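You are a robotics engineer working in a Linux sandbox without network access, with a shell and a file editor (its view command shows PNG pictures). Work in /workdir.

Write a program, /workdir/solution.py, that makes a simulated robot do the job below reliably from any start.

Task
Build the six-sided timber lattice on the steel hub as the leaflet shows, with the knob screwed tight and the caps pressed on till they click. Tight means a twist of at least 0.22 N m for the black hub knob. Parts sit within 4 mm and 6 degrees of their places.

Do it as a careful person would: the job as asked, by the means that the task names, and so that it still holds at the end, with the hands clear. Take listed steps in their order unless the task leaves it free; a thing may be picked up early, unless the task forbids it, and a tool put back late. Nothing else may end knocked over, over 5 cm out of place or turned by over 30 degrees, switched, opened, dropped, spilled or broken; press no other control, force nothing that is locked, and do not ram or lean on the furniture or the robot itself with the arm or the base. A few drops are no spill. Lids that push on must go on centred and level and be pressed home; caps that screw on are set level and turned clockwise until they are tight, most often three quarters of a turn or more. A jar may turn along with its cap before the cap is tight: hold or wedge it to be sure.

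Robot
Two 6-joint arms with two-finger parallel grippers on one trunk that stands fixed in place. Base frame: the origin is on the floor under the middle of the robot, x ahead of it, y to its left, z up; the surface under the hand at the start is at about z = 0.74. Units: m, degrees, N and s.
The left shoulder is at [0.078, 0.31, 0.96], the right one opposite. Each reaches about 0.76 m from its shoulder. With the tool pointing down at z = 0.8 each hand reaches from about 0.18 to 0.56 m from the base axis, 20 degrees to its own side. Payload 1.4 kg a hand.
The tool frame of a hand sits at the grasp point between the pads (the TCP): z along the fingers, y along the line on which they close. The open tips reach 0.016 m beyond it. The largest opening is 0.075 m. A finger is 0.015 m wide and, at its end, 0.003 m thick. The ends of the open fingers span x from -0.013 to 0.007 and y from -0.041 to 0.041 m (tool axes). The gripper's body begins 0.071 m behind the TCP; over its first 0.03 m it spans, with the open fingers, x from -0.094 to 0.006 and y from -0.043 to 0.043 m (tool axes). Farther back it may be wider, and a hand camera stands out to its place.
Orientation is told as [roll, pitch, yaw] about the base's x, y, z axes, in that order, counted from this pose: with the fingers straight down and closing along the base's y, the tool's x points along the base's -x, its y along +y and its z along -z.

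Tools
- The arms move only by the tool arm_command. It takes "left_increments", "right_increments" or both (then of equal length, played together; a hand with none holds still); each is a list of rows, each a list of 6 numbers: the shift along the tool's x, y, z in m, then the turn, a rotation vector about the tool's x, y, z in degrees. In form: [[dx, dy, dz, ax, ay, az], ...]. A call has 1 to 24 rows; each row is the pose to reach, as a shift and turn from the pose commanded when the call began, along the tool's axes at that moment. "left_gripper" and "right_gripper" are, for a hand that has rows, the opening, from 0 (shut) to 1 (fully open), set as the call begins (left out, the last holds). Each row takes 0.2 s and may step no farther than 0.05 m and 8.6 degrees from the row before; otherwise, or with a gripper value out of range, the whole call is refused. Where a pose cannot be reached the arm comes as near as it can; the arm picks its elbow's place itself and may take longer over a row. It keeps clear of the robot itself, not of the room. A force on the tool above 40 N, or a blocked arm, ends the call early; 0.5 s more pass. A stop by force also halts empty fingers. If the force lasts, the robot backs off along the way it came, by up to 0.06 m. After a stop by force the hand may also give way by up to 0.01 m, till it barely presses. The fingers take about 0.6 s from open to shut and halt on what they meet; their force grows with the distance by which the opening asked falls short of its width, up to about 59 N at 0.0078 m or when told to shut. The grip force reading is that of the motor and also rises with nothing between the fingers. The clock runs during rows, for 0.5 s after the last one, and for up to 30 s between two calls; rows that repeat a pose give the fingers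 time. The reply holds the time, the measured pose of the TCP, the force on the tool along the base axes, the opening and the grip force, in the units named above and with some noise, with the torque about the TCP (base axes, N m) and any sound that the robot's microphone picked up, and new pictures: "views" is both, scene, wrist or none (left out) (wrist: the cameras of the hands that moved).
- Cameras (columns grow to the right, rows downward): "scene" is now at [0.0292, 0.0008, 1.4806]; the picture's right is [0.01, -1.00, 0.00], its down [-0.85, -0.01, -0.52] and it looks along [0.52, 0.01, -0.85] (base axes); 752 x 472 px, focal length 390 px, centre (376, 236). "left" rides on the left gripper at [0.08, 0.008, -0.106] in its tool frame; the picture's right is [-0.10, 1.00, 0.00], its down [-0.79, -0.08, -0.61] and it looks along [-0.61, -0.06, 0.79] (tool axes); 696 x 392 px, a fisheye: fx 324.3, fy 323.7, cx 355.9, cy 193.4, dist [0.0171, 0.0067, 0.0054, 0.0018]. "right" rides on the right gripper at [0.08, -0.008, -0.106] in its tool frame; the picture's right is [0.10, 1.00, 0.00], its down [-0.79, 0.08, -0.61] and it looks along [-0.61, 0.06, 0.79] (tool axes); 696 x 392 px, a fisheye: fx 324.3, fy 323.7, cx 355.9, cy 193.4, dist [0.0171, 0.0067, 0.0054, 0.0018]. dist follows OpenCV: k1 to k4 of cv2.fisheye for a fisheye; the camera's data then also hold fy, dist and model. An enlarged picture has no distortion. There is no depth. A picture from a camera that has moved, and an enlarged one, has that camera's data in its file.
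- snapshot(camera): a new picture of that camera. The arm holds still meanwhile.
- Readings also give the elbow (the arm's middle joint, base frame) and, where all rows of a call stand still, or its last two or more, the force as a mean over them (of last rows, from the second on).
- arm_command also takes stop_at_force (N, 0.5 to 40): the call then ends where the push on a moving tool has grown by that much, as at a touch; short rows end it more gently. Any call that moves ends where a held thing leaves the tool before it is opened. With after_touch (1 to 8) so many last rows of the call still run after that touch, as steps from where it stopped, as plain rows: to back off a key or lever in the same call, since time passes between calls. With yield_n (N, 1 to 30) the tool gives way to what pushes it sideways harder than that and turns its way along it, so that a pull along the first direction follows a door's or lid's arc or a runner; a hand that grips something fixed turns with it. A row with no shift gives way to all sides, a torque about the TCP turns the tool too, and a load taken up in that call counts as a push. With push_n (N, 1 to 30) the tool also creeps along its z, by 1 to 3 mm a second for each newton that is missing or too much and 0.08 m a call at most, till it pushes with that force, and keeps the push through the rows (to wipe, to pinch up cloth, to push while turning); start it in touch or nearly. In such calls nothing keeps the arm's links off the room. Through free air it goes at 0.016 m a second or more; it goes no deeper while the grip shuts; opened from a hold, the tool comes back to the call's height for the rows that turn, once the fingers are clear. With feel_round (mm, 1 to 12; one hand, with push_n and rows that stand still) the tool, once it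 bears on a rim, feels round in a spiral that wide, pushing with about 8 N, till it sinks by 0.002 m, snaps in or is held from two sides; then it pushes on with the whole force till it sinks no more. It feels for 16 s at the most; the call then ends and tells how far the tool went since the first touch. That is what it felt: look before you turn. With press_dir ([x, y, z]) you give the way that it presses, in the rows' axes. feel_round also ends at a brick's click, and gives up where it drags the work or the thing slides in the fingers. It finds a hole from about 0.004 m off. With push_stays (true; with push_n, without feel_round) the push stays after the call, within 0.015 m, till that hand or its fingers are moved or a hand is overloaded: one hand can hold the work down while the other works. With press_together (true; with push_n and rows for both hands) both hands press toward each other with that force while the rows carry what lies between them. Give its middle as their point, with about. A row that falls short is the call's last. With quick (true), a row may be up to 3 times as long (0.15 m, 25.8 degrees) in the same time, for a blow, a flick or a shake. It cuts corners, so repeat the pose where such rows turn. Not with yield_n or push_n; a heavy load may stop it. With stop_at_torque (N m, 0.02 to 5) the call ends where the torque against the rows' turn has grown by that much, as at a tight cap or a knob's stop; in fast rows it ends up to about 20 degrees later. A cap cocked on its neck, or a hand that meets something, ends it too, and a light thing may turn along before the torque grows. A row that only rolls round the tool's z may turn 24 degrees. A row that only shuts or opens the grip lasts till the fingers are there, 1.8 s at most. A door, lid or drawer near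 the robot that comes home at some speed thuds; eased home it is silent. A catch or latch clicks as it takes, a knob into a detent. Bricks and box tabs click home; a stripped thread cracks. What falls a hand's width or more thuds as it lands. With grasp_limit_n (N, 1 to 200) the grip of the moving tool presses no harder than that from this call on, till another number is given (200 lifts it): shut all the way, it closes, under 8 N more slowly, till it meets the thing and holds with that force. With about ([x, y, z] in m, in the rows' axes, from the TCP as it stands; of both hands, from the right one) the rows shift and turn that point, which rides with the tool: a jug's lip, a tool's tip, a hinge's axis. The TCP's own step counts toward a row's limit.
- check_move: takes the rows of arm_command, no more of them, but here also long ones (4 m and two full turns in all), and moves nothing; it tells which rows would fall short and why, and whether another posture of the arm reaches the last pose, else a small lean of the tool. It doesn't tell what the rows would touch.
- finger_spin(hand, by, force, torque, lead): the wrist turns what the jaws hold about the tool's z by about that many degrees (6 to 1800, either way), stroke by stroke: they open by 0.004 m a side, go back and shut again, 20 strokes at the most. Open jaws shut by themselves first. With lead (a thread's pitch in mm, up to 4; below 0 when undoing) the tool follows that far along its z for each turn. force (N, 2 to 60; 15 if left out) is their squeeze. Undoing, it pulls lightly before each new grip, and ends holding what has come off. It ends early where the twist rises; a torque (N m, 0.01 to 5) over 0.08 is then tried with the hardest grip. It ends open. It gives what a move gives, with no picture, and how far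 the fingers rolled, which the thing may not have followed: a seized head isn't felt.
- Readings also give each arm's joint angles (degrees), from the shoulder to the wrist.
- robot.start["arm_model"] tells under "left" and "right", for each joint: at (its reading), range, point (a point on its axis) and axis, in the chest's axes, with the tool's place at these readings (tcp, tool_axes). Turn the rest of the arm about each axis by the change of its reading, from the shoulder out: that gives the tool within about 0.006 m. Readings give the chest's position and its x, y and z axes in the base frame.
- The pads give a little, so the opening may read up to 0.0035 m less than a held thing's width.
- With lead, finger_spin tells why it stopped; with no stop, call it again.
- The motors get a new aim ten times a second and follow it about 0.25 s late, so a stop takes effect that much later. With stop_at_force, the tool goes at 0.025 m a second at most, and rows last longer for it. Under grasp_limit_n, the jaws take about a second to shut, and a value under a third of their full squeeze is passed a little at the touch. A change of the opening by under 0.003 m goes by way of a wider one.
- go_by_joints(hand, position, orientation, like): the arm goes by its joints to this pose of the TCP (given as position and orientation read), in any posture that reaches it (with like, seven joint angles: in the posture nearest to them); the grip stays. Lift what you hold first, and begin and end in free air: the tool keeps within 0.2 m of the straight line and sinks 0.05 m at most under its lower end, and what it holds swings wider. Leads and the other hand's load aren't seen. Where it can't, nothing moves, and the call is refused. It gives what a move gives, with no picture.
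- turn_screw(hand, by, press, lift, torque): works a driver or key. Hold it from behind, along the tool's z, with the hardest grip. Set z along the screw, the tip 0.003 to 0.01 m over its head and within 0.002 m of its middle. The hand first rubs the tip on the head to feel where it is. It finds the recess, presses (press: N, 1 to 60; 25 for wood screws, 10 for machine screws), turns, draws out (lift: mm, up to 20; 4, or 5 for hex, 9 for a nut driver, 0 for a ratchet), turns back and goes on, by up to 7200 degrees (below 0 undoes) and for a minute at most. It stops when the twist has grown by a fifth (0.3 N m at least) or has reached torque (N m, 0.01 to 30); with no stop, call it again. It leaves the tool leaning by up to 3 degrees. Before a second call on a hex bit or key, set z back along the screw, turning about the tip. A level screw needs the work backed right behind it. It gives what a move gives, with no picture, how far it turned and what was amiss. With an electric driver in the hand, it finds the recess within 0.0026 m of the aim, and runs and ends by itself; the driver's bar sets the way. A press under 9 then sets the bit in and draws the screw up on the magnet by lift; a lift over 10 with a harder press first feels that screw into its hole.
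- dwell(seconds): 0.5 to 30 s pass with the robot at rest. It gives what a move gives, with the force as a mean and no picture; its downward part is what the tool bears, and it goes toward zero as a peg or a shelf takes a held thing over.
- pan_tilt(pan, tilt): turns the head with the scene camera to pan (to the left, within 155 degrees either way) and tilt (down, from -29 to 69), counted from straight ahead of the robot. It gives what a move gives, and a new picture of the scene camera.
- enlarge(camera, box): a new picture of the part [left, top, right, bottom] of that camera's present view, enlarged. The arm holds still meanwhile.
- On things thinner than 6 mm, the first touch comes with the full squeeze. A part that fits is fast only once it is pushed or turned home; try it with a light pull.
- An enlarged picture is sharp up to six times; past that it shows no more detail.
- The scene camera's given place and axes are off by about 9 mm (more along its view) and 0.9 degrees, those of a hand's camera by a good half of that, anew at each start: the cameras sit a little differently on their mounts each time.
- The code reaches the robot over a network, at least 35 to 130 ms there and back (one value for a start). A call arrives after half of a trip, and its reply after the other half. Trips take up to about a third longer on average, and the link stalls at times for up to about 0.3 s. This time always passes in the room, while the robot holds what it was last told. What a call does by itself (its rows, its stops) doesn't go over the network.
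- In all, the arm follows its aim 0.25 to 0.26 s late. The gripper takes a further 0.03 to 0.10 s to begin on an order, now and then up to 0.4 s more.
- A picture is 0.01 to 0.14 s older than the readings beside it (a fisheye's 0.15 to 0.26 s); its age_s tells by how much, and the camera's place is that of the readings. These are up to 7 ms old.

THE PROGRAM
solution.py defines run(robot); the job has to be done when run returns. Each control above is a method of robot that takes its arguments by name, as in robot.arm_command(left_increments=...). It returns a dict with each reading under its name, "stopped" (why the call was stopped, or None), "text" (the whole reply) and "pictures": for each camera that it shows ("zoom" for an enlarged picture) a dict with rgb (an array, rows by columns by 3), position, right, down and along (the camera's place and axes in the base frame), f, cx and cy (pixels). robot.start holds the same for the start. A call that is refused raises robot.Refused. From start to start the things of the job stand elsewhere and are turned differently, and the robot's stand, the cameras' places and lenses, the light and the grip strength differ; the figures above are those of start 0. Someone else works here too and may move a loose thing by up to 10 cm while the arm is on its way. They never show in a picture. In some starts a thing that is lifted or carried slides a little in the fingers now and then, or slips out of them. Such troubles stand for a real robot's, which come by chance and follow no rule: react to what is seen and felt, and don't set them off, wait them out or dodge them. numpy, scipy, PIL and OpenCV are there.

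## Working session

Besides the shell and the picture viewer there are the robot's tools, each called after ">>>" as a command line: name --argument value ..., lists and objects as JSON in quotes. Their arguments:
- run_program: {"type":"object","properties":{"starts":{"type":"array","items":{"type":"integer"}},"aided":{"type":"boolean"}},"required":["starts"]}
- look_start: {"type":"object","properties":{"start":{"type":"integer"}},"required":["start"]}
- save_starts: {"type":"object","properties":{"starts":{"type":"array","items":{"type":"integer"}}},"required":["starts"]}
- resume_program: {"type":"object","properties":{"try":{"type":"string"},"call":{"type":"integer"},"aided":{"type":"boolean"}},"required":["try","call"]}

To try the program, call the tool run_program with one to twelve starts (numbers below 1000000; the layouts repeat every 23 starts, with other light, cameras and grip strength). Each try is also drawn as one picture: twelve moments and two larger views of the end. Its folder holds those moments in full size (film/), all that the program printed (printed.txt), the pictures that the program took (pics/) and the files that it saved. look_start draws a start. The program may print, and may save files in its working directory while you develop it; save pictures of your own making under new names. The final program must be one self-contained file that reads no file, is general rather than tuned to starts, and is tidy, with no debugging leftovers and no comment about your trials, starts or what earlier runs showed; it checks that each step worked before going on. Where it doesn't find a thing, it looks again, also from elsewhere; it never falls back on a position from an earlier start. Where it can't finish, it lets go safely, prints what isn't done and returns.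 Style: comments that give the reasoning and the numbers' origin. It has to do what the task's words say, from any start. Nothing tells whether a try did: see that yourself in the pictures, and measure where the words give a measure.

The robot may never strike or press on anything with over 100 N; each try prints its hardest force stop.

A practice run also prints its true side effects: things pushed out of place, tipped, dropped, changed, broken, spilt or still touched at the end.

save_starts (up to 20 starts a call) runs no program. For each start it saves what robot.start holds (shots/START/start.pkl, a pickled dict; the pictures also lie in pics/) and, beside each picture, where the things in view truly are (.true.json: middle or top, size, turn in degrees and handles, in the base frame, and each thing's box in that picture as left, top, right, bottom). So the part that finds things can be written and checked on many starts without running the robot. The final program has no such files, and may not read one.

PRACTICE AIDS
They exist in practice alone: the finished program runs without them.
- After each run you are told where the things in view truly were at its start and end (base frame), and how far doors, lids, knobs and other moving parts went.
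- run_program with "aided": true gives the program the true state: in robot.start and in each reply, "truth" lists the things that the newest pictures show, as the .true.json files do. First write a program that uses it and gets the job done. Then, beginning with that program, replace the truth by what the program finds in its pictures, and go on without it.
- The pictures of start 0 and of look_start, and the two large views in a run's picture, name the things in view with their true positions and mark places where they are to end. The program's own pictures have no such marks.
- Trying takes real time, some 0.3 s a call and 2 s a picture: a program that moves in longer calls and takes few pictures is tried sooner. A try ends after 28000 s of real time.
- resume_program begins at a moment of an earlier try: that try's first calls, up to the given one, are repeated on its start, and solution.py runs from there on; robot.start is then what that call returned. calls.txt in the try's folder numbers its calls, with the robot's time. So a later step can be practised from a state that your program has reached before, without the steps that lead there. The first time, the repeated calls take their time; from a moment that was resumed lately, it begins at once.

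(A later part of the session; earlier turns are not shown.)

```bash
cd /workdir; ls; ls dev runs; wc -l dev/*.py; cat dev/p00_head.py dev/p10_geom.py
```

```text
dev
pics
runs
shots
solution.py
start0
dev:
ba.py
ba0.pkl
ba1.pkl
ba2.pkl
ba2.py
base0.py
e1.py
e2.py
e3.py
em.py
mont.py
off.py
p00_head.py
p10_geom.py
p12_view.py
p14_arm.py
shapes_fit.py

runs:
002_start1
003_start0
004_start1
005_start1
006_start1
   50 dev/ba.py
   60 dev/ba2.py
   62 dev/base0.py
   36 dev/e1.py
   32 dev/e2.py
   36 dev/e3.py
   31 dev/em.py
   11 dev/mont.py
   21 dev/off.py
    7 dev/p00_head.py
  175 dev/p10_geom.py
  126 dev/p12_view.py
   29 dev/p14_arm.py
   65 dev/shapes_fit.py
  741 total
import itertools

import cv2
import numpy as np
from scipy.spatial import ConvexHull
from scipy.spatial.transform import Rotation

# ----------------------------------------------------------------------------
# Poses
# ----------------------------------------------------------------------------

UP = np.array([0.0, 0.0, 1.0])
FINGERS_DOWN = np.diag([-1.0, 1.0, -1.0])   # the tool's axes at roll = pitch = yaw = 0
MM, DEG = 1e-3, np.pi / 180


def pose(rotation=None, position=(0, 0, 0)):
    result = np.eye(4)
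    if rotation is not None:
        result[:3, :3] = rotation
    result[:3, 3] = position
    return result


def inverse(T):
    return pose(T[:3, :3].T, -T[:3, :3].T @ T[:3, 3])


def apply(T, points):
    return np.asarray(points, float) @ T[:3, :3].T + T[:3, 3]


def turn(vector):
    return cv2.Rodrigues(np.asarray(vector, float))[0]


def turn_vector(rotation):
    return Rotation.from_matrix(rotation).as_rotvec()


def flat(x, y, yaw=0.0, z=0.0):
    """A level pose."""
    return pose(turn(UP * yaw), (x, y, z))


def shift(x=0.0, y=0.0, z=0.0):
    return pose(None, (x, y, z))


def heading(T):
    return np.arctan2(T[1, 0], T[0, 0])


def lean_of(T):
    return np.arccos(np.clip(abs(T[2, 2]), 0, 1))


def wrap(angle, period=2 * np.pi):
    return (angle + period / 2) % period - period / 2


def unit(v):
    v = np.asarray(v, float)
    return v / np.maximum(np.linalg.norm(v, axis=-1, keepdims=True), 1e-12)


def norm(v):
    return float(np.linalg.norm(v))


def nudge(T, step):
    """T shifted by step[:3] and turned about its own origin by step[3:] (outer axes)."""
    return pose(turn(step[3:]) @ T[:3, :3], T[:3, 3] + step[:3])


def difference(T, origin):
    """The step that nudges origin to T."""
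    return np.r_[T[:3, 3] - origin[:3, 3], turn_vector(T[:3, :3] @ origin[:3, :3].T)]


def skew(v):
    return np.array([[0, -v[2], v[1]], [v[2], 0, -v[0]], [-v[1], v[0], 0]])


# ----------------------------------------------------------------------------
# Shapes: the edges that a camera can see, and the solids that hide them
# ----------------------------------------------------------------------------

class Shape:
    """Sample points along a part's edges, each with its tangent and its two faces."""

    SPACING = 2 * MM

    def __init__(self):
        self.samples = []    # rows: point, tangent, normal, normal, weight
        self.rods = []       # upright cylinders, whose outline depends on the view
        self.solids = []     # convex bodies, as planes

    def line(self, a, b, one, other, weight=1.0, count=None):
        a, b = np.array(a, float), np.array(b, float)
        count = count or max(1, round(norm(b - a) / self.SPACING))
        for part in (np.arange(count) + 0.75) / (count + 0.5):
            self.samples.append(np.r_[a + part * (b - a), unit(b - a), one, other, weight])

    def ring(self, x, y, radius, z, one, other, weight=1.0, count=20, arc=(0, 2 * np.pi)):
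        """A level circle; the faces' normals are given as (outward, upward)."""
        for angle in arc[0] + (np.arange(count) + 0.5) / count * (arc[1] - arc[0]):
            out = np.array([np.cos(angle), np.sin(angle), 0])
            self.samples.append(np.r_[np.array([x, y, z]) + radius * out, np.cross(UP, out),
                                      unit(one[0] * out + one[1] * UP),
                                      unit(other[0] * out + other[1] * UP), weight])

    def solid(self, corners, bottom, top):
        """An upright convex prism; corners run counter-clockwise."""
        corners = np.array(corners, float)
        along = unit(np.roll(corners, -1, 0) - corners)
        out = np.c_[along[:, 1], -along[:, 0]]
        sides = np.c_[out, np.zeros(len(out)), (out * corners).sum(1)]
        self.solids.append(np.vstack([sides, [0, 0, 1, top], [0, 0, -1, -bottom]]))

    def hull(self, points):
        planes = np.unique(ConvexHull(points).equations.round(9), axis=0)
        self.solids.append(planes * [1, 1, 1, -1])

    def block(self, x0, x1, half, bottom, top):
        self.solid([(x0, -half), (x1, -half), (x1, half), (x0, half)], bottom, top)

    def rod(self, x, y, radius, bottom, top, weight=1.0, count=6):
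        angles = np.arange(12) * np.pi / 6
        self.solid(np.c_[x + radius * np.cos(angles), y + radius * np.sin(angles)], bottom, top)
        for part in (np.arange(count) + 0.75) / (count + 0.5):
            self.rods.append([x, y, bottom + part * (top - bottom), radius, weight])

    def pin(self, x, y, radius, bottom, top, chamfer, weight=1.0, count=6):
        """A rod with a chamfered end."""
        self.rod(x, y, radius, bottom, top - chamfer, weight, count)
        self.ring(x, y, radius, top - chamfer, (1, 0), (1, 1), weight, 16)
        self.ring(x, y, radius - chamfer, top, (1, 1), (0, 1), weight / 2, 10)

    def hole(self, x, radius, mouth, top, sink):
        """A countersunk hole in a top face."""
        self.ring(x, 0, mouth, top, (0, 1), (0, 1), 0.7, 24)
        self.ring(x, 0, radius, top - sink, (-1, 0.9), (-1, 0.9), 1.0, 24)

    def done(self):
        self.samples = np.array(self.samples).reshape(-1, 13)
        self.rods = np.array(self.rods).reshape(-1, 5)
        return self

    def edges(self, eye):
        """Points, tangents, outward directions (zero inside the outline), weights and
        whether they face the eye, all in the part's own frame."""
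        point, tangent, one, other, weight = np.split(self.samples, [3, 6, 9, 12], axis=1)
        sight = unit(eye - point)
        a, b = (one * sight).sum(1), (other * sight).sum(1)
        # Beside a face that is seen edge-on there are two edges in one place.
        facing = np.maximum(a, b) > 0.12
        outward = (one + other) * (np.minimum(a, b) < 0)[:, None]
        toward = eye[:2] - self.rods[:, :2]
        distance = np.maximum(np.linalg.norm(toward, axis=1), 1e-6)
        spread = np.arccos(np.clip(self.rods[:, 3] / distance, 0, 1))
        angle = np.tile(np.arctan2(toward[:, 1], toward[:, 0]), 2) + np.r_[spread, -spread]
        side = np.c_[np.cos(angle), np.sin(angle), 0 * angle]
        rods = np.tile(self.rods, (2, 1))
        return (np.vstack([point, rods[:, :3] + side * rods[:, 3:4]]),
                np.vstack([tangent, 0 * side + UP]), np.vstack([outward, side]),
                np.r_[weight[:, 0], rods[:, 4]], np.r_[facing, np.tile(distance > 0.02, 2)])

    def hides(self, eye, points, grow):
        """Which of these points (own frame) lie behind the part, grown by that much."""
        hidden = np.zeros(len(points), bool)
        sight = eye - points
        length = np.linalg.norm(sight, axis=1)
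        for planes in self.solids:
            rate = sight @ planes[:, :3].T
            room = planes[:, 3] + grow - points @ planes[:, :3].T
            limit = room / np.where(np.abs(rate) < 1e-12, 1e-12, rate)
            enter = np.where(rate < -1e-12, limit, -np.inf).max(1)
            leave = np.where(rate >= -1e-12, limit, np.inf).min(1)
            # The first 4 mm don't count: they lie in the point's own countersink or seat.
            hidden |= np.minimum(leave, 1) > np.maximum(enter, 4 * MM / length)
        return hidden
```

```bash
cd /workdir; cat dev/p12_view.py dev/p14_arm.py dev/base0.py
```

```text
# ----------------------------------------------------------------------------
# Pictures
# ----------------------------------------------------------------------------

class Picture:
    """A picture with its lens; the pose is the one that the robot reports."""

    def __init__(self, data):
        self.rgb = np.ascontiguousarray(data["rgb"])
        self.height, self.width = self.rgb.shape[:2]
        self.focal = np.array([data["f"], data.get("fy", data["f"])])
        self.dist = np.array(data["dist"]) if data.get("model") == "fisheye" else None
        # The centre is told from the picture's corner, and pixels are indexed by their middles.
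        self.centre = np.array([data["cx"], data["cy"]]) - 0.5
        u, _, vt = np.linalg.svd(np.c_[data["right"], data["down"], data["along"]])
        self.pose = pose(u @ vt, data["position"])
        self.colour = cv2.GaussianBlur(self.rgb.astype(np.float32), (0, 0), 0.8)

    def bend(self, angle):
        return angle * (1 + sum(k * angle ** (2 * i + 2) for i, k in enumerate(self.dist)))

    def project(self, points):
        """Pixels of points given in the camera's frame."""
        if self.dist is None:
            plane = points[..., :2] / np.maximum(points[..., 2:], 1e-3)
        else:
            off = np.maximum(np.linalg.norm(points[..., :2], axis=-1, keepdims=True), 1e-9)
            plane = points[..., :2] / off * self.bend(np.arctan2(off, points[..., 2:]))
        return plane * self.focal + self.centre

    def rays(self, pixels):
        plane = (np.asarray(pixels, float) - self.centre) / self.focal
        if self.dist is None:
            return unit(np.concatenate([plane, np.ones_like(plane[..., :1])], -1))
        bent = np.maximum(np.linalg.norm(plane, axis=-1, keepdims=True), 1e-9)
        angle = bent.copy()
        for _ in range(8):
            angle -= 0.9 * (self.bend(angle) - bent)
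        return np.concatenate([plane / bent * np.sin(angle), np.cos(angle)], -1)

    def inside(self, pixels, margin=3):
        good = ((pixels >= margin) & (pixels < np.array([self.width, self.height]) - margin)).all(-1)
        if self.dist is not None:   # the fisheye's corners are black from about 1.1 focal lengths
            good &= np.linalg.norm((pixels - self.centre) / self.focal, axis=-1) < 1.06
        return good

    def sample(self, pixels, image=None):
        pixels = np.asarray(pixels, np.float32)
        return cv2.remap(self.colour if image is None else image, pixels[..., 0], pixels[..., 1],
                         cv2.INTER_LINEAR, borderMode=cv2.BORDER_REPLICATE)


class Outline:
    """The visible edge points of one part in one picture."""

    def __init__(self, picture, camera, shape, place, others=(), limit=400):
        self.picture = picture
        to_camera = inverse(camera) @ place
        eye = inverse(to_camera)[:3, 3]
        point, tangent, outward, weight, good = shape.edges(eye)
        seen = apply(to_camera, point)
        good &= (seen[:, 2] > 0.02) & picture.inside(picture.project(seen))
        index = np.flatnonzero(good)
        index = index[~shape.hides(eye, point[index], -0.3 * MM)]
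        for other, where in others:
            to_other = inverse(where) @ place
            index = index[~other.hides(apply(to_other, eye), apply(to_other, point[index]), 0.7 * MM)]
        pixel = picture.project(seen[index])
        along = picture.project(apply(to_camera, point[index] + MM * tangent[index])) - pixel
        scale = picture.focal[0] * MM / np.linalg.norm(seen[index], axis=1)
        # An edge that points at the camera has no direction in the picture, and samples
        # that lie within 2.5 pixels of each other tell the same.
        keep = np.flatnonzero(np.linalg.norm(along, axis=1) > 0.25 * scale)
        keep = keep[np.sort(np.unique(np.round(pixel[keep] / 2.5), axis=0, return_index=True)[1])]
        if len(keep) > limit:
            keep = keep[np.linspace(0, len(keep) - 1, limit).astype(int)]
        self.index = index[keep]
        self.point, self.weight = point[self.index], weight[self.index]
        self.pixel, self.scale = pixel[keep], scale[keep]
        normal = unit(along[keep]) @ np.array([[0.0, 1.0], [-1.0, 0.0]])
        out = picture.project(apply(to_camera, self.point + MM * outward[self.index])) - self.pixel
        out = (out * normal).sum(1)
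        self.normal = normal * np.where(out < 0, -1, 1)[:, None]
        self.rim = np.abs(out) > 1e-6

    def __len__(self):
        return len(self.point)

    def contrast(self, reach, warm):
        """Across each point, -reach to reach pixels: how steep the picture is, and how much
        (0 to 1) that looks like this edge."""
        steps = np.arange(-reach - 2, reach + 3)
        along = self.normal @ np.array([[0.0, 1.0], [-1.0, 0.0]])
        across = self.pixel[:, None] + steps[:, None] * self.normal[:, None]
        colour = sum(self.picture.sample(across + k * along[:, None]) for k in (-1.2, 0, 1.2)) / 3
        grey, warmth = colour.mean(2), colour[..., 0] - colour[..., 2]
        steep = np.hypot(grey[:, 3:-1] - grey[:, 1:-3], 0.7 * (warmth[:, 3:-1] - warmth[:, 1:-3]))
        strength = steep / (0.08 * grey[:, 2:-2] + 2.5)
        if warm:
            # Wood and the caps are redder than all that lies round them, in shadow too.
            tint = warmth / (grey + 12)
            drop = np.clip((tint[:, :-4] - tint[:, 4:]) / 0.15, -0.7, 2)
            strength = strength * np.where(self.rim[:, None], 0.7 + drop, 1)
        return steep, strength / (1 + strength)

    def match(self, reach, warm):
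        """Find for each point the edge that it most likely is, to a fraction of a pixel."""
        steep, likeness = self.contrast(reach + 1, warm)
        before, here, after = steep[:, :-2], steep[:, 1:-1], steep[:, 2:]
        steps = np.arange(-reach, reach + 1)
        likeness = likeness[:, 1:-1] * ((here >= before) & (here > after))
        best = (likeness * np.exp(-0.8 * (steps / reach) ** 2)).argmax(1)
        pick = np.arange(len(self)), best
        curve = np.minimum(before[pick] - 2 * here[pick] + after[pick], -1e-6)
        offset = steps[best] + np.clip(0.5 * (before[pick] - after[pick]) / curve, -0.5, 0.5)
        self.target = self.pixel + offset[:, None] * self.normal
        self.trust = np.clip((likeness[pick] - 0.2) / 0.4, 0, 1)

    def misfit(self, camera, place):
        """Each point's distance from its edge in pixels, and its change with a nudge of place."""
        arm = self.point @ place[:3, :3].T
        seen = (arm + place[:3, 3] - camera[:3, 3]) @ camera[:3, :3]
        pixel = self.picture.project(seen)
        moved = self.picture.project(seen[:, None] + 1e-5 * camera[:3, :3])
        rate = ((moved - pixel[:, None]) * self.normal[:, None]).sum(2) / 1e-5
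        return rate, np.c_[rate, np.cross(arm, rate)], pixel
# ----------------------------------------------------------------------------
# The arms' kinematics
# ----------------------------------------------------------------------------

class Linkage:
    """One arm as robot.start["arm_model"] describes it, in the base frame."""

    def __init__(self, start, hand):
        model = start["arm_model"][hand]
        chest = pose(np.array(start["chest axes"]).T, start["chest position"])
        self.used = [i for i, (low, high) in enumerate(model["range"]) if high > low]
        self.zero = np.radians(model["at"])[self.used]
        self.low, self.high = np.radians(model["range"])[self.used].T
        self.points = apply(chest, model["point"])[self.used]
        self.axes = unit(np.array(model["axis"])[self.used] @ chest[:3, :3].T)
        u, _, vt = np.linalg.svd(np.array(model["tool_axes"]).T)
        self.tool = chest @ pose(u @ vt, model["tcp"])

    def forward(self, joints):
        """The tool's pose, its Jacobian (shift and turn per joint), and the joints' places."""
        T, points, axes = np.eye(4), [], []
        for point, axis, angle in zip(self.points, self.axes, joints - self.zero):
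            points.append(apply(T, point))
            axes.append(T[:3, :3] @ axis)
            rotation = turn(axis * angle)
            T = T @ pose(rotation, point - rotation @ point)
        T = T @ self.tool
        points, axes = np.array(points), np.array(axes)
        return T, np.vstack([np.cross(axes, T[:3, 3] - points).T, axes.T]), points
import numpy as np, pickle, time
from scipy.spatial.transform import Rotation as Ro
np.set_printoptions(precision=4,suppress=True,linewidth=170)
R_DOWN=np.diag([-1.,1,-1])
def pose(R,p):
    T=np.eye(4);T[:3,:3]=R;T[:3,3]=p;return T
def inv(T):
    return pose(T[:3,:3].T,-T[:3,:3].T@T[:3,3])
def rpy(r,p,y): return Ro.from_euler('xyz',[r,p,y],degrees=True).as_matrix()
def tool(p,yaw=0,pitch=0,roll=0): return pose(rpy(roll,pitch,yaw)@R_DOWN,p)
class Bot:
    def __init__(s,robot):
        s.robot=robot;s.r=robot.start;s.log=[];s.n=0;s.last=dict(robot.start)
        s.rec('start',{},robot.start)
    def rec(s,name,kw,r):
        d={k:v for k,v in r.items() if k!='pictures'}
        d['pictures']={c:{k:v for k,v in p.items() if k!='rgb'} for c,p in r.get('pictures',{}).items()}
        s.log.append((s.n,name,kw,d))
    def call(s,name,**kw):
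        r=getattr(s.robot,name)(**kw);s.n+=1
        s.last.update(r);s.rec(name,kw,r);return r
    def save(s): pickle.dump(s.log,open('log.pkl','wb'))
    def T(s,h): return pose(rpy(*s.last[h+'_orientation'])@R_DOWN,s.last[h+'_position'])
    def rows(s,h,T,step=.03,ang=7.,base=None):
        D=inv(s.T(h) if base is None else base)@T
        rv=Ro.from_matrix(D[:3,:3]).as_rotvec(degrees=True)
        n=int(max(1,np.ceil(np.linalg.norm(D[:3,3])/step),np.ceil(np.linalg.norm(rv)/ang)))
        return [list(map(float,np.r_[D[:3,3],rv]*k/n)) for k in range(1,n+1)]
    def move(s,h,T,step=.04,grip=None,hold=0,**kw):
        while True:
            rows=s.rows(h,T,step)
            a={h+'_increments':(rows+[rows[-1]]*hold)[:24]}
            if grip is not None: a[h+'_gripper']=grip
            r=s.call('arm_command',**a,**kw)
            if len(rows)<=24 or r['stopped']: return r
    def goto(s,h,T,n=2,**kw):
        for i in range(n): r=s.move(h,T,**kw)
        return r
    def grip(s,h,g,**kw):
        return s.call('arm_command',**{h+'_increments':[[0]*6],h+'_gripper':g},**kw)
    def brief(s,h,tag=''):
        l=s.last
        print(s.n,tag,'t',l['time'],l[h+'_position'],l[h+'_orientation'],'F',l[h+'_wrist_force'],'M',l[h+'_torque'],'op',l[h+'_opening'],l[h+'_finger_force'],l.get('stopped'))
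    def extra(s,r):
        for ln in r['text'].split('\n'):
            if not ln.startswith(('time','left_','right_','chest','head pan')) and 'joints allow' not in ln: print('   >',ln)
def truth(r,name): return [t for t in r['truth'] if name in t['name']]
def shoot(b,h,boxes=(),tag=''):
    import cv2
    out=[b.call('snapshot',camera=h)['pictures'][h]]+[b.call('enlarge',camera=h,box=list(x))['pictures']['zoom'] for x in boxes]
    if not hasattr(b,'shots'): b.shots=[]
    k=len(b.shots)
    for i,p in enumerate(out): cv2.imwrite('v%03d_%d.png'%(k,i),p['rgb'][...,::-1])
    b.shots.append(dict(h=h,tag=tag,last={a:c for a,c in b.last.items() if a not in('pictures','text')},cams=[{a:c for a,c in p.items() if a!='rgb'} for p in out]))
    pickle.dump(b.shots,open('shots.pkl','wb'))
    return out
def aim(target,dist,yaw,elev,row=110):
    # tool pose whose camera sees target at this distance, looking elev degrees off the vertical
    a=np.radians(37.7)+(row-193.4)/323.7
    pt=np.array([.08,0,-.106])+dist*np.array([-np.sin(a),0,np.cos(a)])
    R=rpy(0,np.degrees(a)-elev,yaw)@R_DOWN
    return pose(R,np.array(target)-R@pt)
```

```bash
cd /workdir; cat dev/shapes_fit.py dev/off.py dev/ba.py dev/em.py
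```

```text
DIM=dict(hub_r=.05,hub_t=.008,wedge_z=.016,slot=.0115,wedge_in=.026,wedge_out=.0455,peg_at=.036,peg_r=.004,peg_z=.024,peg_c=.0015,boss_r=.009,boss_z=.026,stud_r=.004,stud_z=.041,
 sp_l=.071,sp_w=.011,sp_h=.028,step_x=-.039,step_z=.008,hole_x=-.055,hole_r=.0045,hole_m=.0057,hole_s=.0012,pin_x=.059,pin_r=.0037,pin_z=.0595,pin_c=.0015,
 la_l=.0865,la_w=.012,la_h=.011,la_c=.005,la_x=.0745,la_r=.0043,la_m=.0058,la_s=.0015,
 cap_r=.0095,cap_z=.016,cap_s=.0135,cap_t=.008, kn_r=.029,kn_t=.004)
X,Y=np.eye(3)[:2]
def hub_shape(d):
    s=Shape()
    s.rod(0,0,d['hub_r'],0,d['hub_t'],count=2)
    s.ring(0,0,d['hub_r'],d['hub_t'],(1,0),(0,1),1,120)
    s.rod(0,0,d['boss_r'],d['hub_t'],d['boss_z'],.7);s.ring(0,0,d['boss_r'],d['boss_z'],(1,0),(0,1),1,28)
    s.pin(0,0,d['stud_r'],d['boss_z'],d['stud_z'],d.get('stud_c',.001))
    for k in range(6):
        a=k*np.pi/3
        s.pin(d['peg_at']*np.cos(a),d['peg_at']*np.sin(a),d['peg_r'],d['hub_t']+.004,d['peg_z'],d['peg_c'],.7,4)
        w=lambda r:(r*.5-d['slot'])/np.cos(np.pi/6)
        c=np.array([[d['wedge_in'],-w(d['wedge_in']),0],[d['wedge_out'],-w(d['wedge_out']),0],[d['wedge_out'],w(d['wedge_out']),0],[d['wedge_in'],w(d['wedge_in']),0]])@turn(UP*(a+np.pi/6)).T
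        s.solid(c[:,:2],d['hub_t'],d['wedge_z'])
        for i,n in zip(range(4),(10,12,10,1)):
            A,B=c[i],c[(i+1)%4]
            s.line(A+UP*d['wedge_z'],B+UP*d['wedge_z'],UP,unit(np.cross(B-A,UP)),1,n)
    return s.done()
def spoke_shape(d):
    s=Shape();L,W,H=d['sp_l'],d['sp_w'],d['sp_h'];sx,sz=d['step_x'],d['step_z']
    s.block(-L,L,W,sz,H);s.block(sx,L,W,0,sz)
    for y in(-1,1):
        s.line((-L,y*W,H),(L,y*W,H),UP,y*Y,1,60)
        s.line((sx,y*W,0),(L,y*W,0),-UP,y*Y,.5,40)
        s.line((-L,y*W,sz),(sx,y*W,sz),-UP,y*Y,.5,12)
        s.line((sx,y*W,0),(sx,y*W,sz),-X,y*Y,.5,3)
        for x,z in((-1,sz),(1,0)): s.line((x*L,y*W,z),(x*L,y*W,H),x*X,y*Y,1,10)
    for x,z in((-1,sz),(1,0)):
        s.line((x*L,-W,H),(x*L,W,H),UP,x*X,1,10);s.line((x*L,-W,z),(x*L,W,z),-UP,x*X,.5,10)
    s.hole(d['hole_x'],d['hole_r'],d['hole_m'],H,d['hole_s'])
    s.pin(d['pin_x'],0,d['pin_r'],H,d['pin_z'],d['pin_c'],1,12)
    return s.done()
def lath_shape(d):
    s=Shape();L,W,H,C=d['la_l'],d['la_w'],d['la_h'],d['la_c']
    s.block(-L+C/3,L-C/3,W,0,H)
    for z,up,w in((H,1,1),(0,-1,.5)):
        for e in(-1,1):
            s.line((C-L,e*W,z),(L-C,e*W,z),up*UP,e*Y,w,60);s.line((e*L,C-W,z),(e*L,W-C,z),up*UP,e*X,w,7)
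        for k,(x,y) in enumerate(((1,1),(-1,1),(-1,-1),(1,-1))):
            s.ring(x*(L-C),y*(W-C),C,z,(1,0),(0,up),w,4,(k*np.pi/2,(k+1)*np.pi/2))
    for e in(-1,1): s.hole(e*d['la_x'],d['la_r'],d['la_m'],H,d['la_s'])
    return s.done()
def cap_shape(d):
    s=Shape();r=d['cap_r']
    s.rod(0,0,r,0,d['cap_s']);s.ring(0,0,r,0,(1,0),(0,-1),.6,36)
    s.ring(0,0,r,d['cap_s'],(1,0),(1,.6),.7,36);s.ring(0,0,d['cap_t'],d['cap_z'],(1,.6),(0,1),1,36)
    return s.done()
def knob_shape(d):
    s=Shape();r=d['kn_r']
    s.rod(0,0,r,0,d['kn_t'],count=1);s.ring(0,0,r,0,(1,0),(0,-1),.6,80);s.ring(0,0,r,d['kn_t'],(1,0),(0,1),1,80)
    a=np.arange(12)*np.pi/6;s.solid(.024*np.c_[np.cos(a),np.sin(a)],0,.025)
    return s.done()
MAKE=dict(hub=hub_shape,spoke=spoke_shape,lath=lath_shape,cap=cap_shape,knob=knob_shape)
def finger_shape(side):
    s=Shape();m=np.array([1,side,1])*MM
    s.hull(m*np.array([(6,0,16),(6,2,16),(2,0,16),(2,2,16),(6,6.5,-15),(6,0,-15),(-26,0,-15),(-26,6.5,-15),(-12,0,2)]))
    s.hull(m*np.array([(6,6.5,-15),(6,0,-15),(-26,0,-15),(-26,6.5,-15),(6,23.5,-52),(6,23.5,-70),(6,0,-70),(-75,0,-70),(-75,23.5,-70)]))
    return s.done()
def palm_shape():
    s=Shape();s.block(-.094,.006,.06,-.11,-.061);return s.done()
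FING=[finger_shape(-1),finger_shape(1)];PALM=palm_shape()
def hand_solids(tool,opening): return [(FING[0],tool@shift(y=-opening/2)),(FING[1],tool@shift(y=opening/2)),(PALM,tool)]
import pickle,sys,json,os
D=os.path.dirname(os.path.abspath(__file__))
for f in('p00_head','p10_geom','p12_view','shapes_fit'): exec(open(f'{D}/{f}.py').read())
np.set_printoptions(precision=4,suppress=True,linewidth=170)
def load(run):
    shots=pickle.load(open(f'{run}/shots.pkl','rb'))
    for k,s in enumerate(shots):
        s['pics']=[Picture(dict(c,rgb=cv2.imread(f'{run}/v{k:03d}_{i}.png')[...,::-1])) for i,c in enumerate(s['cams'])]
    return shots
def tcp(last,h): return pose(Rotation.from_euler('xyz',last[h+'_orientation'],degrees=True).as_matrix()@FINGERS_DOWN,last[h+'_position'])
def draw(pic,outs,scale=1):
    im=cv2.resize(pic.rgb[...,::-1],None,fx=scale,fy=scale,interpolation=cv2.INTER_CUBIC)
    for o in outs:
        for p in o.pixel: cv2.circle(im,tuple(np.round(((p+.5)*scale-.5)*16).astype(int)),12,(0,255,0),-1,cv2.LINE_AA,4)
    return im
def tile(ims,cols,out='/tmp/m.png',w=None):
    if w: ims=[cv2.resize(i,(w,i.shape[0]*w//i.shape[1]),interpolation=cv2.INTER_AREA) for i in ims]
    H=max(i.shape[0] for i in ims);W=max(i.shape[1] for i in ims)
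    M=np.zeros((H*((len(ims)+cols-1)//cols),W*cols,3),np.uint8)
    for k,i in enumerate(ims): M[k//cols*H:k//cols*H+i.shape[0],k%cols*W:k%cols*W+i.shape[1]]=i
    cv2.imwrite(out,M)
from off import *
import time
rng=np.random.default_rng(0)
def tintmap(p,blur):
    c=p.colour;t=(c[...,0]-c[...,2])/(c.mean(2)+12)
    return cv2.GaussianBlur(np.clip(t,-.15,.25),(0,0),blur)
def coarse(p,cam,objs,others,sig):
    L=np.diag(sig)
    for blur,n in((10,4000),(8,2000),(6,1500),(4,1000),(3,1000),(2,1000)):
        blur*=p.focal[0]/324
        W=[];N=[]
        for sh,T in objs:
            o=Outline(p,cam,sh,T,others,limit=60);W.append(apply(T,o.point[o.rim]));N.append(o.normal[o.rim])
        W=np.vstack(W);N=np.vstack(N)
        px=p.project(apply(inverse(cam),W))
        J=np.array([(p.project(apply(inverse(nudge(cam,1e-5*e)),W))-px)/1e-5 for e in np.eye(6)])
        d=rng.standard_normal((n,6))@L.T
        q=px+(d@J.reshape(6,-1)).reshape(n,-1,2);m=tintmap(p,blur/2)
        sc=(p.sample(q-blur*.7*N,m)-p.sample(q+blur*.7*N,m)).mean(1)
        el=d[np.argsort(-sc)[:30]]
        cam=nudge(cam,el[:10].mean(0));L=np.linalg.cholesky(np.cov(el.T)*1.3+1e-10*np.eye(6))
    return cam
def terms(o,cam,T,sig,soft):
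    rate,J,px=o.misfit(cam,T);r=((px-o.target)*o.normal).sum(1)
    w=o.weight*o.trust/(1+(r/soft)**2)**2/sig**2
    return rate,J,r,w
def camJ(J,cam,T):
    return -np.c_[J[:,:3],J[:,3:]+np.cross(T[:3,3]-cam[:3,3],J[:,:3])]
if __name__=='__main__':
    S=load('/workdir/runs/005_start1')
    tr=json.load(open('/workdir/shots/1/pics/000_scene.true.json'))['things']
    SH={k:f(DIM) for k,f in MAKE.items()}
    objs=[[[k for k in SH if k in t['name']][0],flat(*t['centre'][:2],np.radians(t['yaw']),.74)] for t in tr]
    cams=[];ims=[]
    for k,s in enumerate(S):
        p=s['pics'][0];h=s['h'];cam=p.pose
        if h!='scene': s['hand']=inverse(cam)@tcp(s['last'],h)@shift(y=.0055*(h=='right'))
        oth=lambda cam:[] if h=='scene' else hand_solids(cam@s['hand'],s['last'][h+'_opening'])
        cam=coarse(p,cam,[(SH[n],T) for n,T in objs],oth(cam),[.012]*3+[.05]*3)
        for reach in(8,6,4,3,3):
            O=[(Outline(p,cam,SH[n],T,oth(cam)),T,n) for n,T in objs];O=[x for x in O if len(x[0])>5]
            for o,T,n in O:o.match(reach,n in('spoke','lath','cap'))
            for it in range(3):
                H=np.diag([1e4]*3+[1e3]*3);g=np.zeros(6);tot=0;cnt=0
                for o,T,n in O:
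                    _,J,r,w=terms(o,cam,T,1,reach/1.5);J=camJ(J,cam,T);H+=J.T@(J*w[:,None]);g+=J.T@(w*r);tot+=((abs(r)<1.5)*(o.trust>.3)).sum();cnt+=len(r)
                cam=nudge(cam,-np.linalg.solve(H,g))
        d=difference(cam,p.pose);print(k,h,s['tag'],'%.2f'%(tot/cnt),cnt,(d[:3]*1000).round(1),np.degrees(d[3:]).round(2))
        cams.append(cam)
    pickle.dump((cams,objs,[s.get('hand') for s in S]),open('ba0.pkl','wb'))
from off import *
exec(open('p14_arm.py').read())
from scipy.optimize import least_squares
S=load('/workdir/runs/005_start1')
cams,objs,hands,DIM,V=pickle.load(open('ba2.pkl','rb'))
st=pickle.load(open('/workdir/shots/1/start.pkl','rb'))
for h in('left','right'):
    L=Linkage(st,h);K=[k for k in V if S[k]['h']==h and k not in(16,41,55,20,38)]
    Q=[np.radians(S[k]['last'][h+'_joint angles'])[L.used] for k in K]
    print('fk-vs-reading',np.array([difference(L.forward(q)[0],tcp(S[k]['last'],h)) for k,q in zip(K,Q)]).std(0)*1000)
    def grav(q):
        T,J,P=L.forward(q);A=J[3:].T
        ms=[(1,(P[1]+P[2])/2,1.3),(2,(P[2]+P[3])/2,1.0),(3,P[3],.4),(4,P[5],.4),(5,apply(T,(-.04,0,-.1)),.7)]
        return np.array([sum(A[j]@np.cross(c-P[j],[0,0,-9.81*m]) for l,c,m in ms if l>=j) for j in range(6)])
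    Gv=[grav(q) for q in Q]
    def res(x,mode):
        out=[]
        for k,q,g in zip(K,Q,Gv):
            dq=x[:6]+(mode>0)*x[12:18]*g+(mode>1)*x[18:24]*(q-np.mean(Q,0))+(mode>2)*x[30:36]*np.tanh(g/.05)
            T=L.forward(q+dq)[0]@inverse(L.forward(q)[0])@S[k]['pics'][0].pose@nudge(np.eye(4),x[6:12])
            T=nudge(pose(None,L.points[0]),x[24:30])@pose(None,-L.points[0])@T
            out.append(difference(cams[k],T)/np.r_[[.001]*3,[.004]*3])
        return np.r_[np.ravel(out),x[:6]/.05,x[6:9]/.005,x[9:12]/.008,x[12:18]/.03,x[18:24]/.03,x[24:27]/.025,x[27:30]/(.02 if mode>3 else 1e-5),x[30:]/.02]
    for mode in range(5):
        r=least_squares(res,np.zeros(36),args=(mode,),loss='soft_l1');x=r.x;e=r.fun[:6*len(K)].reshape(-1,6)*np.r_[[1]*3,[.229]*3]
        print(h,mode,'rms',np.sqrt((e**2).mean(0)).round(2),'off',np.degrees(x[:6]).round(2),'mount',(x[6:9]*1000).round(1),np.degrees(x[9:12]).round(2))
        print('     flex',np.degrees(x[12:18]).round(2),'gain',x[18:24].round(3),'lash',np.degrees(x[30:]).round(2),'base',(x[24:27]*1000).round(1),np.degrees(x[27:30]).round(2))
        if mode==1 and h=='left':
            for k,q,ee,g in zip(K,Q,e,Gv):
                J=L.forward(q)[1].copy();T=L.forward(q)[0];J[:3]+=np.cross(J[3:].T,cams[k][:3,3]-T[:3,3]).T
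                print('   ',k,np.degrees(q).round(0),g[1:5].round(1),ee.round(2))
```

View /workdir/start0/pics/000_scene.png

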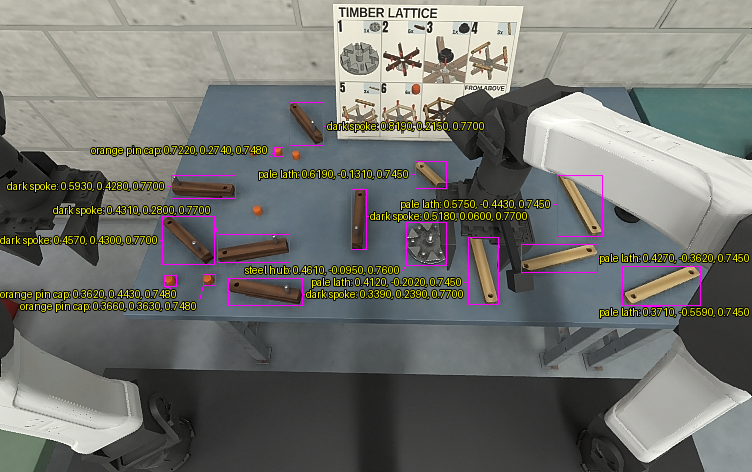

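```bash
cd /workdir; ls runs/002_start1 runs/003_start0 runs/004_start1 runs/006_start1 pics | head -120; cat dev/e3.py; cat dev/ba2.py
```

```text
pics:

runs/002_start1:
pics

runs/003_start0:
calls.txt
film
film.png
pics
printed.txt
solution.py

runs/004_start1:
calls.txt
film
film.png
log.pkl
pics
printed.txt
solution.py

runs/006_start1:
calls.txt
film
film.png
log.pkl
pics
printed.txt
rec.pkl
solution.py
def run(robot):
    import os
    print(os.getcwd(), os.path.exists('/workdir/dev/ba2.pkl'), os.cpu_count())
    t=time.process_time();A=np.random.rand(300,300)
    for i in range(50): np.linalg.inv(A)
    print('cpu',time.process_time()-t)
    b=Bot(robot);h='left';L=Linkage(robot.start,h);rec=[]
    def meas():
        q=np.radians(b.last[h+'_joint angles'])[L.used];T=b.T(h)
        F,J,_=L.forward(q);W=np.r_[[1e4]*3,[1/(.03*DEG)]*3]
        return q+np.linalg.lstsq(np.vstack([J*W[:,None],np.eye(6)/(.03*DEG)]),np.r_[difference(T,F)*W,np.zeros(6)],rcond=None)[0]
    def ik(T,q):
        for i in range(20):
            F,J,_=L.forward(q);q=q+np.linalg.solve(J,difference(T,F))
        return q
    st={}
    def path(Ts,tag,**kw):
        rows=[]
        for T in Ts:
            D=inv(st['cmd'])@T;rows.append([float(x) for x in np.r_[D[:3,3],np.degrees(turn_vector(D[:3,:3]))]])
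        r=b.call('arm_command',**{h+'_increments':rows},**kw);st['cmd']=Ts[-1]
        q=meas();rec.append((tag,ik(Ts[-1],q),q,r[h+'_wrist_force'],r[h+'_torque'],r['time'],r['stopped']));b.extra(r)
    try:
        b.move('right',tool([.22,-.42,1.0]))
        for P in([.47,.16,.86],[.25,.15,.84]):
            r=b.call('go_by_joints',hand=h,position=P,orientation=[0,0,-20]);b.brief(h,'gbj');b.extra(r)
            st['cmd']=tool(P,-20);q0=ik(st['cmd'],meas());fk=lambda q:L.forward(q)[0]
            d=np.radians([.15,.15,-.15,.2,.2,.3])
            for k in(1,2,3,4,5,6,5,4,3,2,1,0,-1,-2,-3,-4,-5,-6,-5,-4,-3,-2,-1,0): path([fk(q0+k*d)],'tri')
            for k in(8,0,-8,0):
                path([fk(q0+k*d)],'step');path([fk(q0+k*d)],'hold');path([fk(q0+k*d)]*10,'hold')
            for k in(8,-8,3,-3,1,-1):
                path([fk(q0+k*d+a*d) for a in(6,-5,4,-3.2,2.4,-1.7,1,-.5,0)],'dither')
        b.call('go_by_joints',hand=h,position=[.5,.17,.80],orientation=[0,0,-20]);st['cmd']=tool([.5,.17,.80],-20)
        for z in(.78,.77,.765,.76,.755,.75,.745,.74,.73,.72,.71,.72,.73,.74,.75,.76,.77,.8): path([tool([.5,.17,z],-20)]*3,'press',left_gripper=0);b.brief(h,'z%.3f'%z)
    finally: b.save();pickle.dump(rec,open('rec.pkl','wb'))
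from ba import *
S=load('/workdir/runs/005_start1')
prior=[T for n,T in pickle.load(open('ba0.pkl','rb'))[1]]
cams,objs,hands,DIM,_=pickle.load(open('ba1.pkl','rb'));objs=objs[:-1]
DIM.update(pin_x=.052,pin_r=.0038,pin_z=.0594,pin_c=.0013,hole_m=.0058,hole_s=.0014,la_m=.006,la_s=.0015,stud_z=.041,stud_c=.001,hub_t=.008,cap_z=.015)
def ground(k,i,px,z):
    p=S[k]['pics'][i];r=cams[k][:3,:3]@p.rays(px);o=cams[k][:3,3];return o+r*(z-o[2])/r[2]
g=ground(41,1,((1407-1040)*696/520,(728-520)*696/520),.7445);print(g,ground(40,1,((851-520)*696/520,(868-520)*696/520),.7445))
objs.append(['knob',flat(g[0],g[1],0,.74)])
names=list(DIM);nd=len(names);dim0=np.array([DIM[n] for n in names]);dim=dim0.copy()
V=[k for k in range(len(S)) if k not in(31,56,39,59,60,61,13)]
no=len(objs);N=nd+3*no+6*len(S)+6
bias=np.zeros(6)
for rnd,reach in enumerate((3,3,2.5,2,1.5,1.5,1.2,1.2)):
    d=dict(zip(names,dim));SH={k:f(d) for k,f in MAKE.items()}
    SD={}
    for j,nm in enumerate(names):
        kind=dict(sp='spoke',st='spoke',ho='spoke',pi='spoke',la='lath',ca='cap',kn='knob').get(nm[:2],'hub')
        if nm.startswith('stud'):kind='hub'
        SD.setdefault(kind,[]).append((j,MAKE[kind](dict(d,**{nm:d[nm]+1e-5}))))
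    H=np.zeros((N,N));G=np.zeros(N);stat={}
    for k in V:
        s=S[k];h=s['h']
        for i,p in enumerate(s['pics']):
            cam=cams[k]@inverse(s['pics'][0].pose)@p.pose
            oth=[] if h=='scene' else hand_solids(cam@hands[k],s['last'][h+'_opening'])
            R=int(np.ceil(reach*(1 if i==0 else min(3,p.focal[0]/400))))
            for m,(n,T) in enumerate(objs):
                if i==0 and h=='scene': continue
                if norm(T[:3,3]-cam[:3,3])>.42 and h!='scene': continue
                o=Outline(p,cam,SH[n],T,oth+[(SH[a],b) for a,b in objs if b is not T and norm(b[:3,3]-T[:3,3])<.15],limit=700)
                if len(o)<8: continue
                o.match(max(R,2),n in('spoke','lath','cap'))
                rate,J,r,w=terms(o,cam,T,1,R/2)
                ty=2 if h=='scene' else min(i,1)
                r=r+o.normal@bias[2*ty:2*ty+2]
                eye=(inverse(T)@cam)[:3,3]
                close=o.scale.mean()>2.4
                Jd=np.array([((sh.edges(eye)[0][o.index]-o.point)@T[:3,:3].T*rate).sum(1)/1e-5*(close or names[j] in('la_l','la_x','sp_l','pin_x','hole_x')) for j,sh in SD[n]]).T
                A=np.c_[Jd,J[:,[0,1,5]],camJ(J,cam,T),o.normal]
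                ix=np.r_[[j for j,_ in SD[n]],nd+3*m+np.arange(3),nd+3*no+6*k+np.arange(6),N-6+2*ty+np.arange(2)]
                if i==0:w=w*.3
                H[np.ix_(ix,ix)]+=A.T@(A*w[:,None]);G[ix]+=A.T@(w*r)
                stat.setdefault((n,ty),[]).append((np.sum(w*r*r),w.sum(),((abs(r)<1.5)*(o.trust>.3)).sum(),len(r)))
    H[range(nd),range(nd)]+=1/.001**2;G[:nd]+=(dim-dim0)/.003**2
    for m,T0 in enumerate(prior):
        ix=nd+3*m+np.arange(3);wv=1/np.array([.0002,.0002,.005])**2;H[ix,ix]+=wv;G[ix]+=wv*difference(objs[m][1],T0)[[0,1,5]]
    H[range(N),range(N)]+=10;H[range(N-6,N),range(N-6,N)]+=[0,0,1e6,1e6,1e6,1e6]
    x=-np.linalg.solve(H,G);dim+=x[:nd];bias+=x[-6:]
    for m in range(no): e=x[nd+3*m:nd+3*m+3];objs[m][1]=nudge(objs[m][1],np.array([e[0],e[1],0,0,0,e[2]]))
    for k in V: cams[k]=nudge(cams[k],x[nd+3*no+6*k:][:6])
    if rnd==7:print(rnd,bias,{k:'%.2f %.2f'%(np.sqrt(a[0]/a[1]),a[2]/a[3]) for k,a in((k,np.sum(v,0)) for k,v in sorted(stat.items()))})
print(' '.join('%s=%.2f'%(n,v*1000) for n,v in zip(names,dim)))
print([ (difference(objs[m][1],T0)[[0,1,5]]*[1000,1000,57.3]).round(1).tolist() for m,T0 in enumerate(prior)])
pickle.dump((cams,objs,hands,dict(zip(names,dim)),V),open('ba2.pkl','wb'))
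ims=[]
for k in(8,9,36,41,40,4):
    p=S[k]['pics'][1];cam=cams[k];oth=hand_solids(cam@hands[k],.075)
    ims.append(draw(p,[Outline(p,cam,SH[n],T,oth,limit=900) for n,T in objs]))
tile(ims[:6],3,w=500)
```

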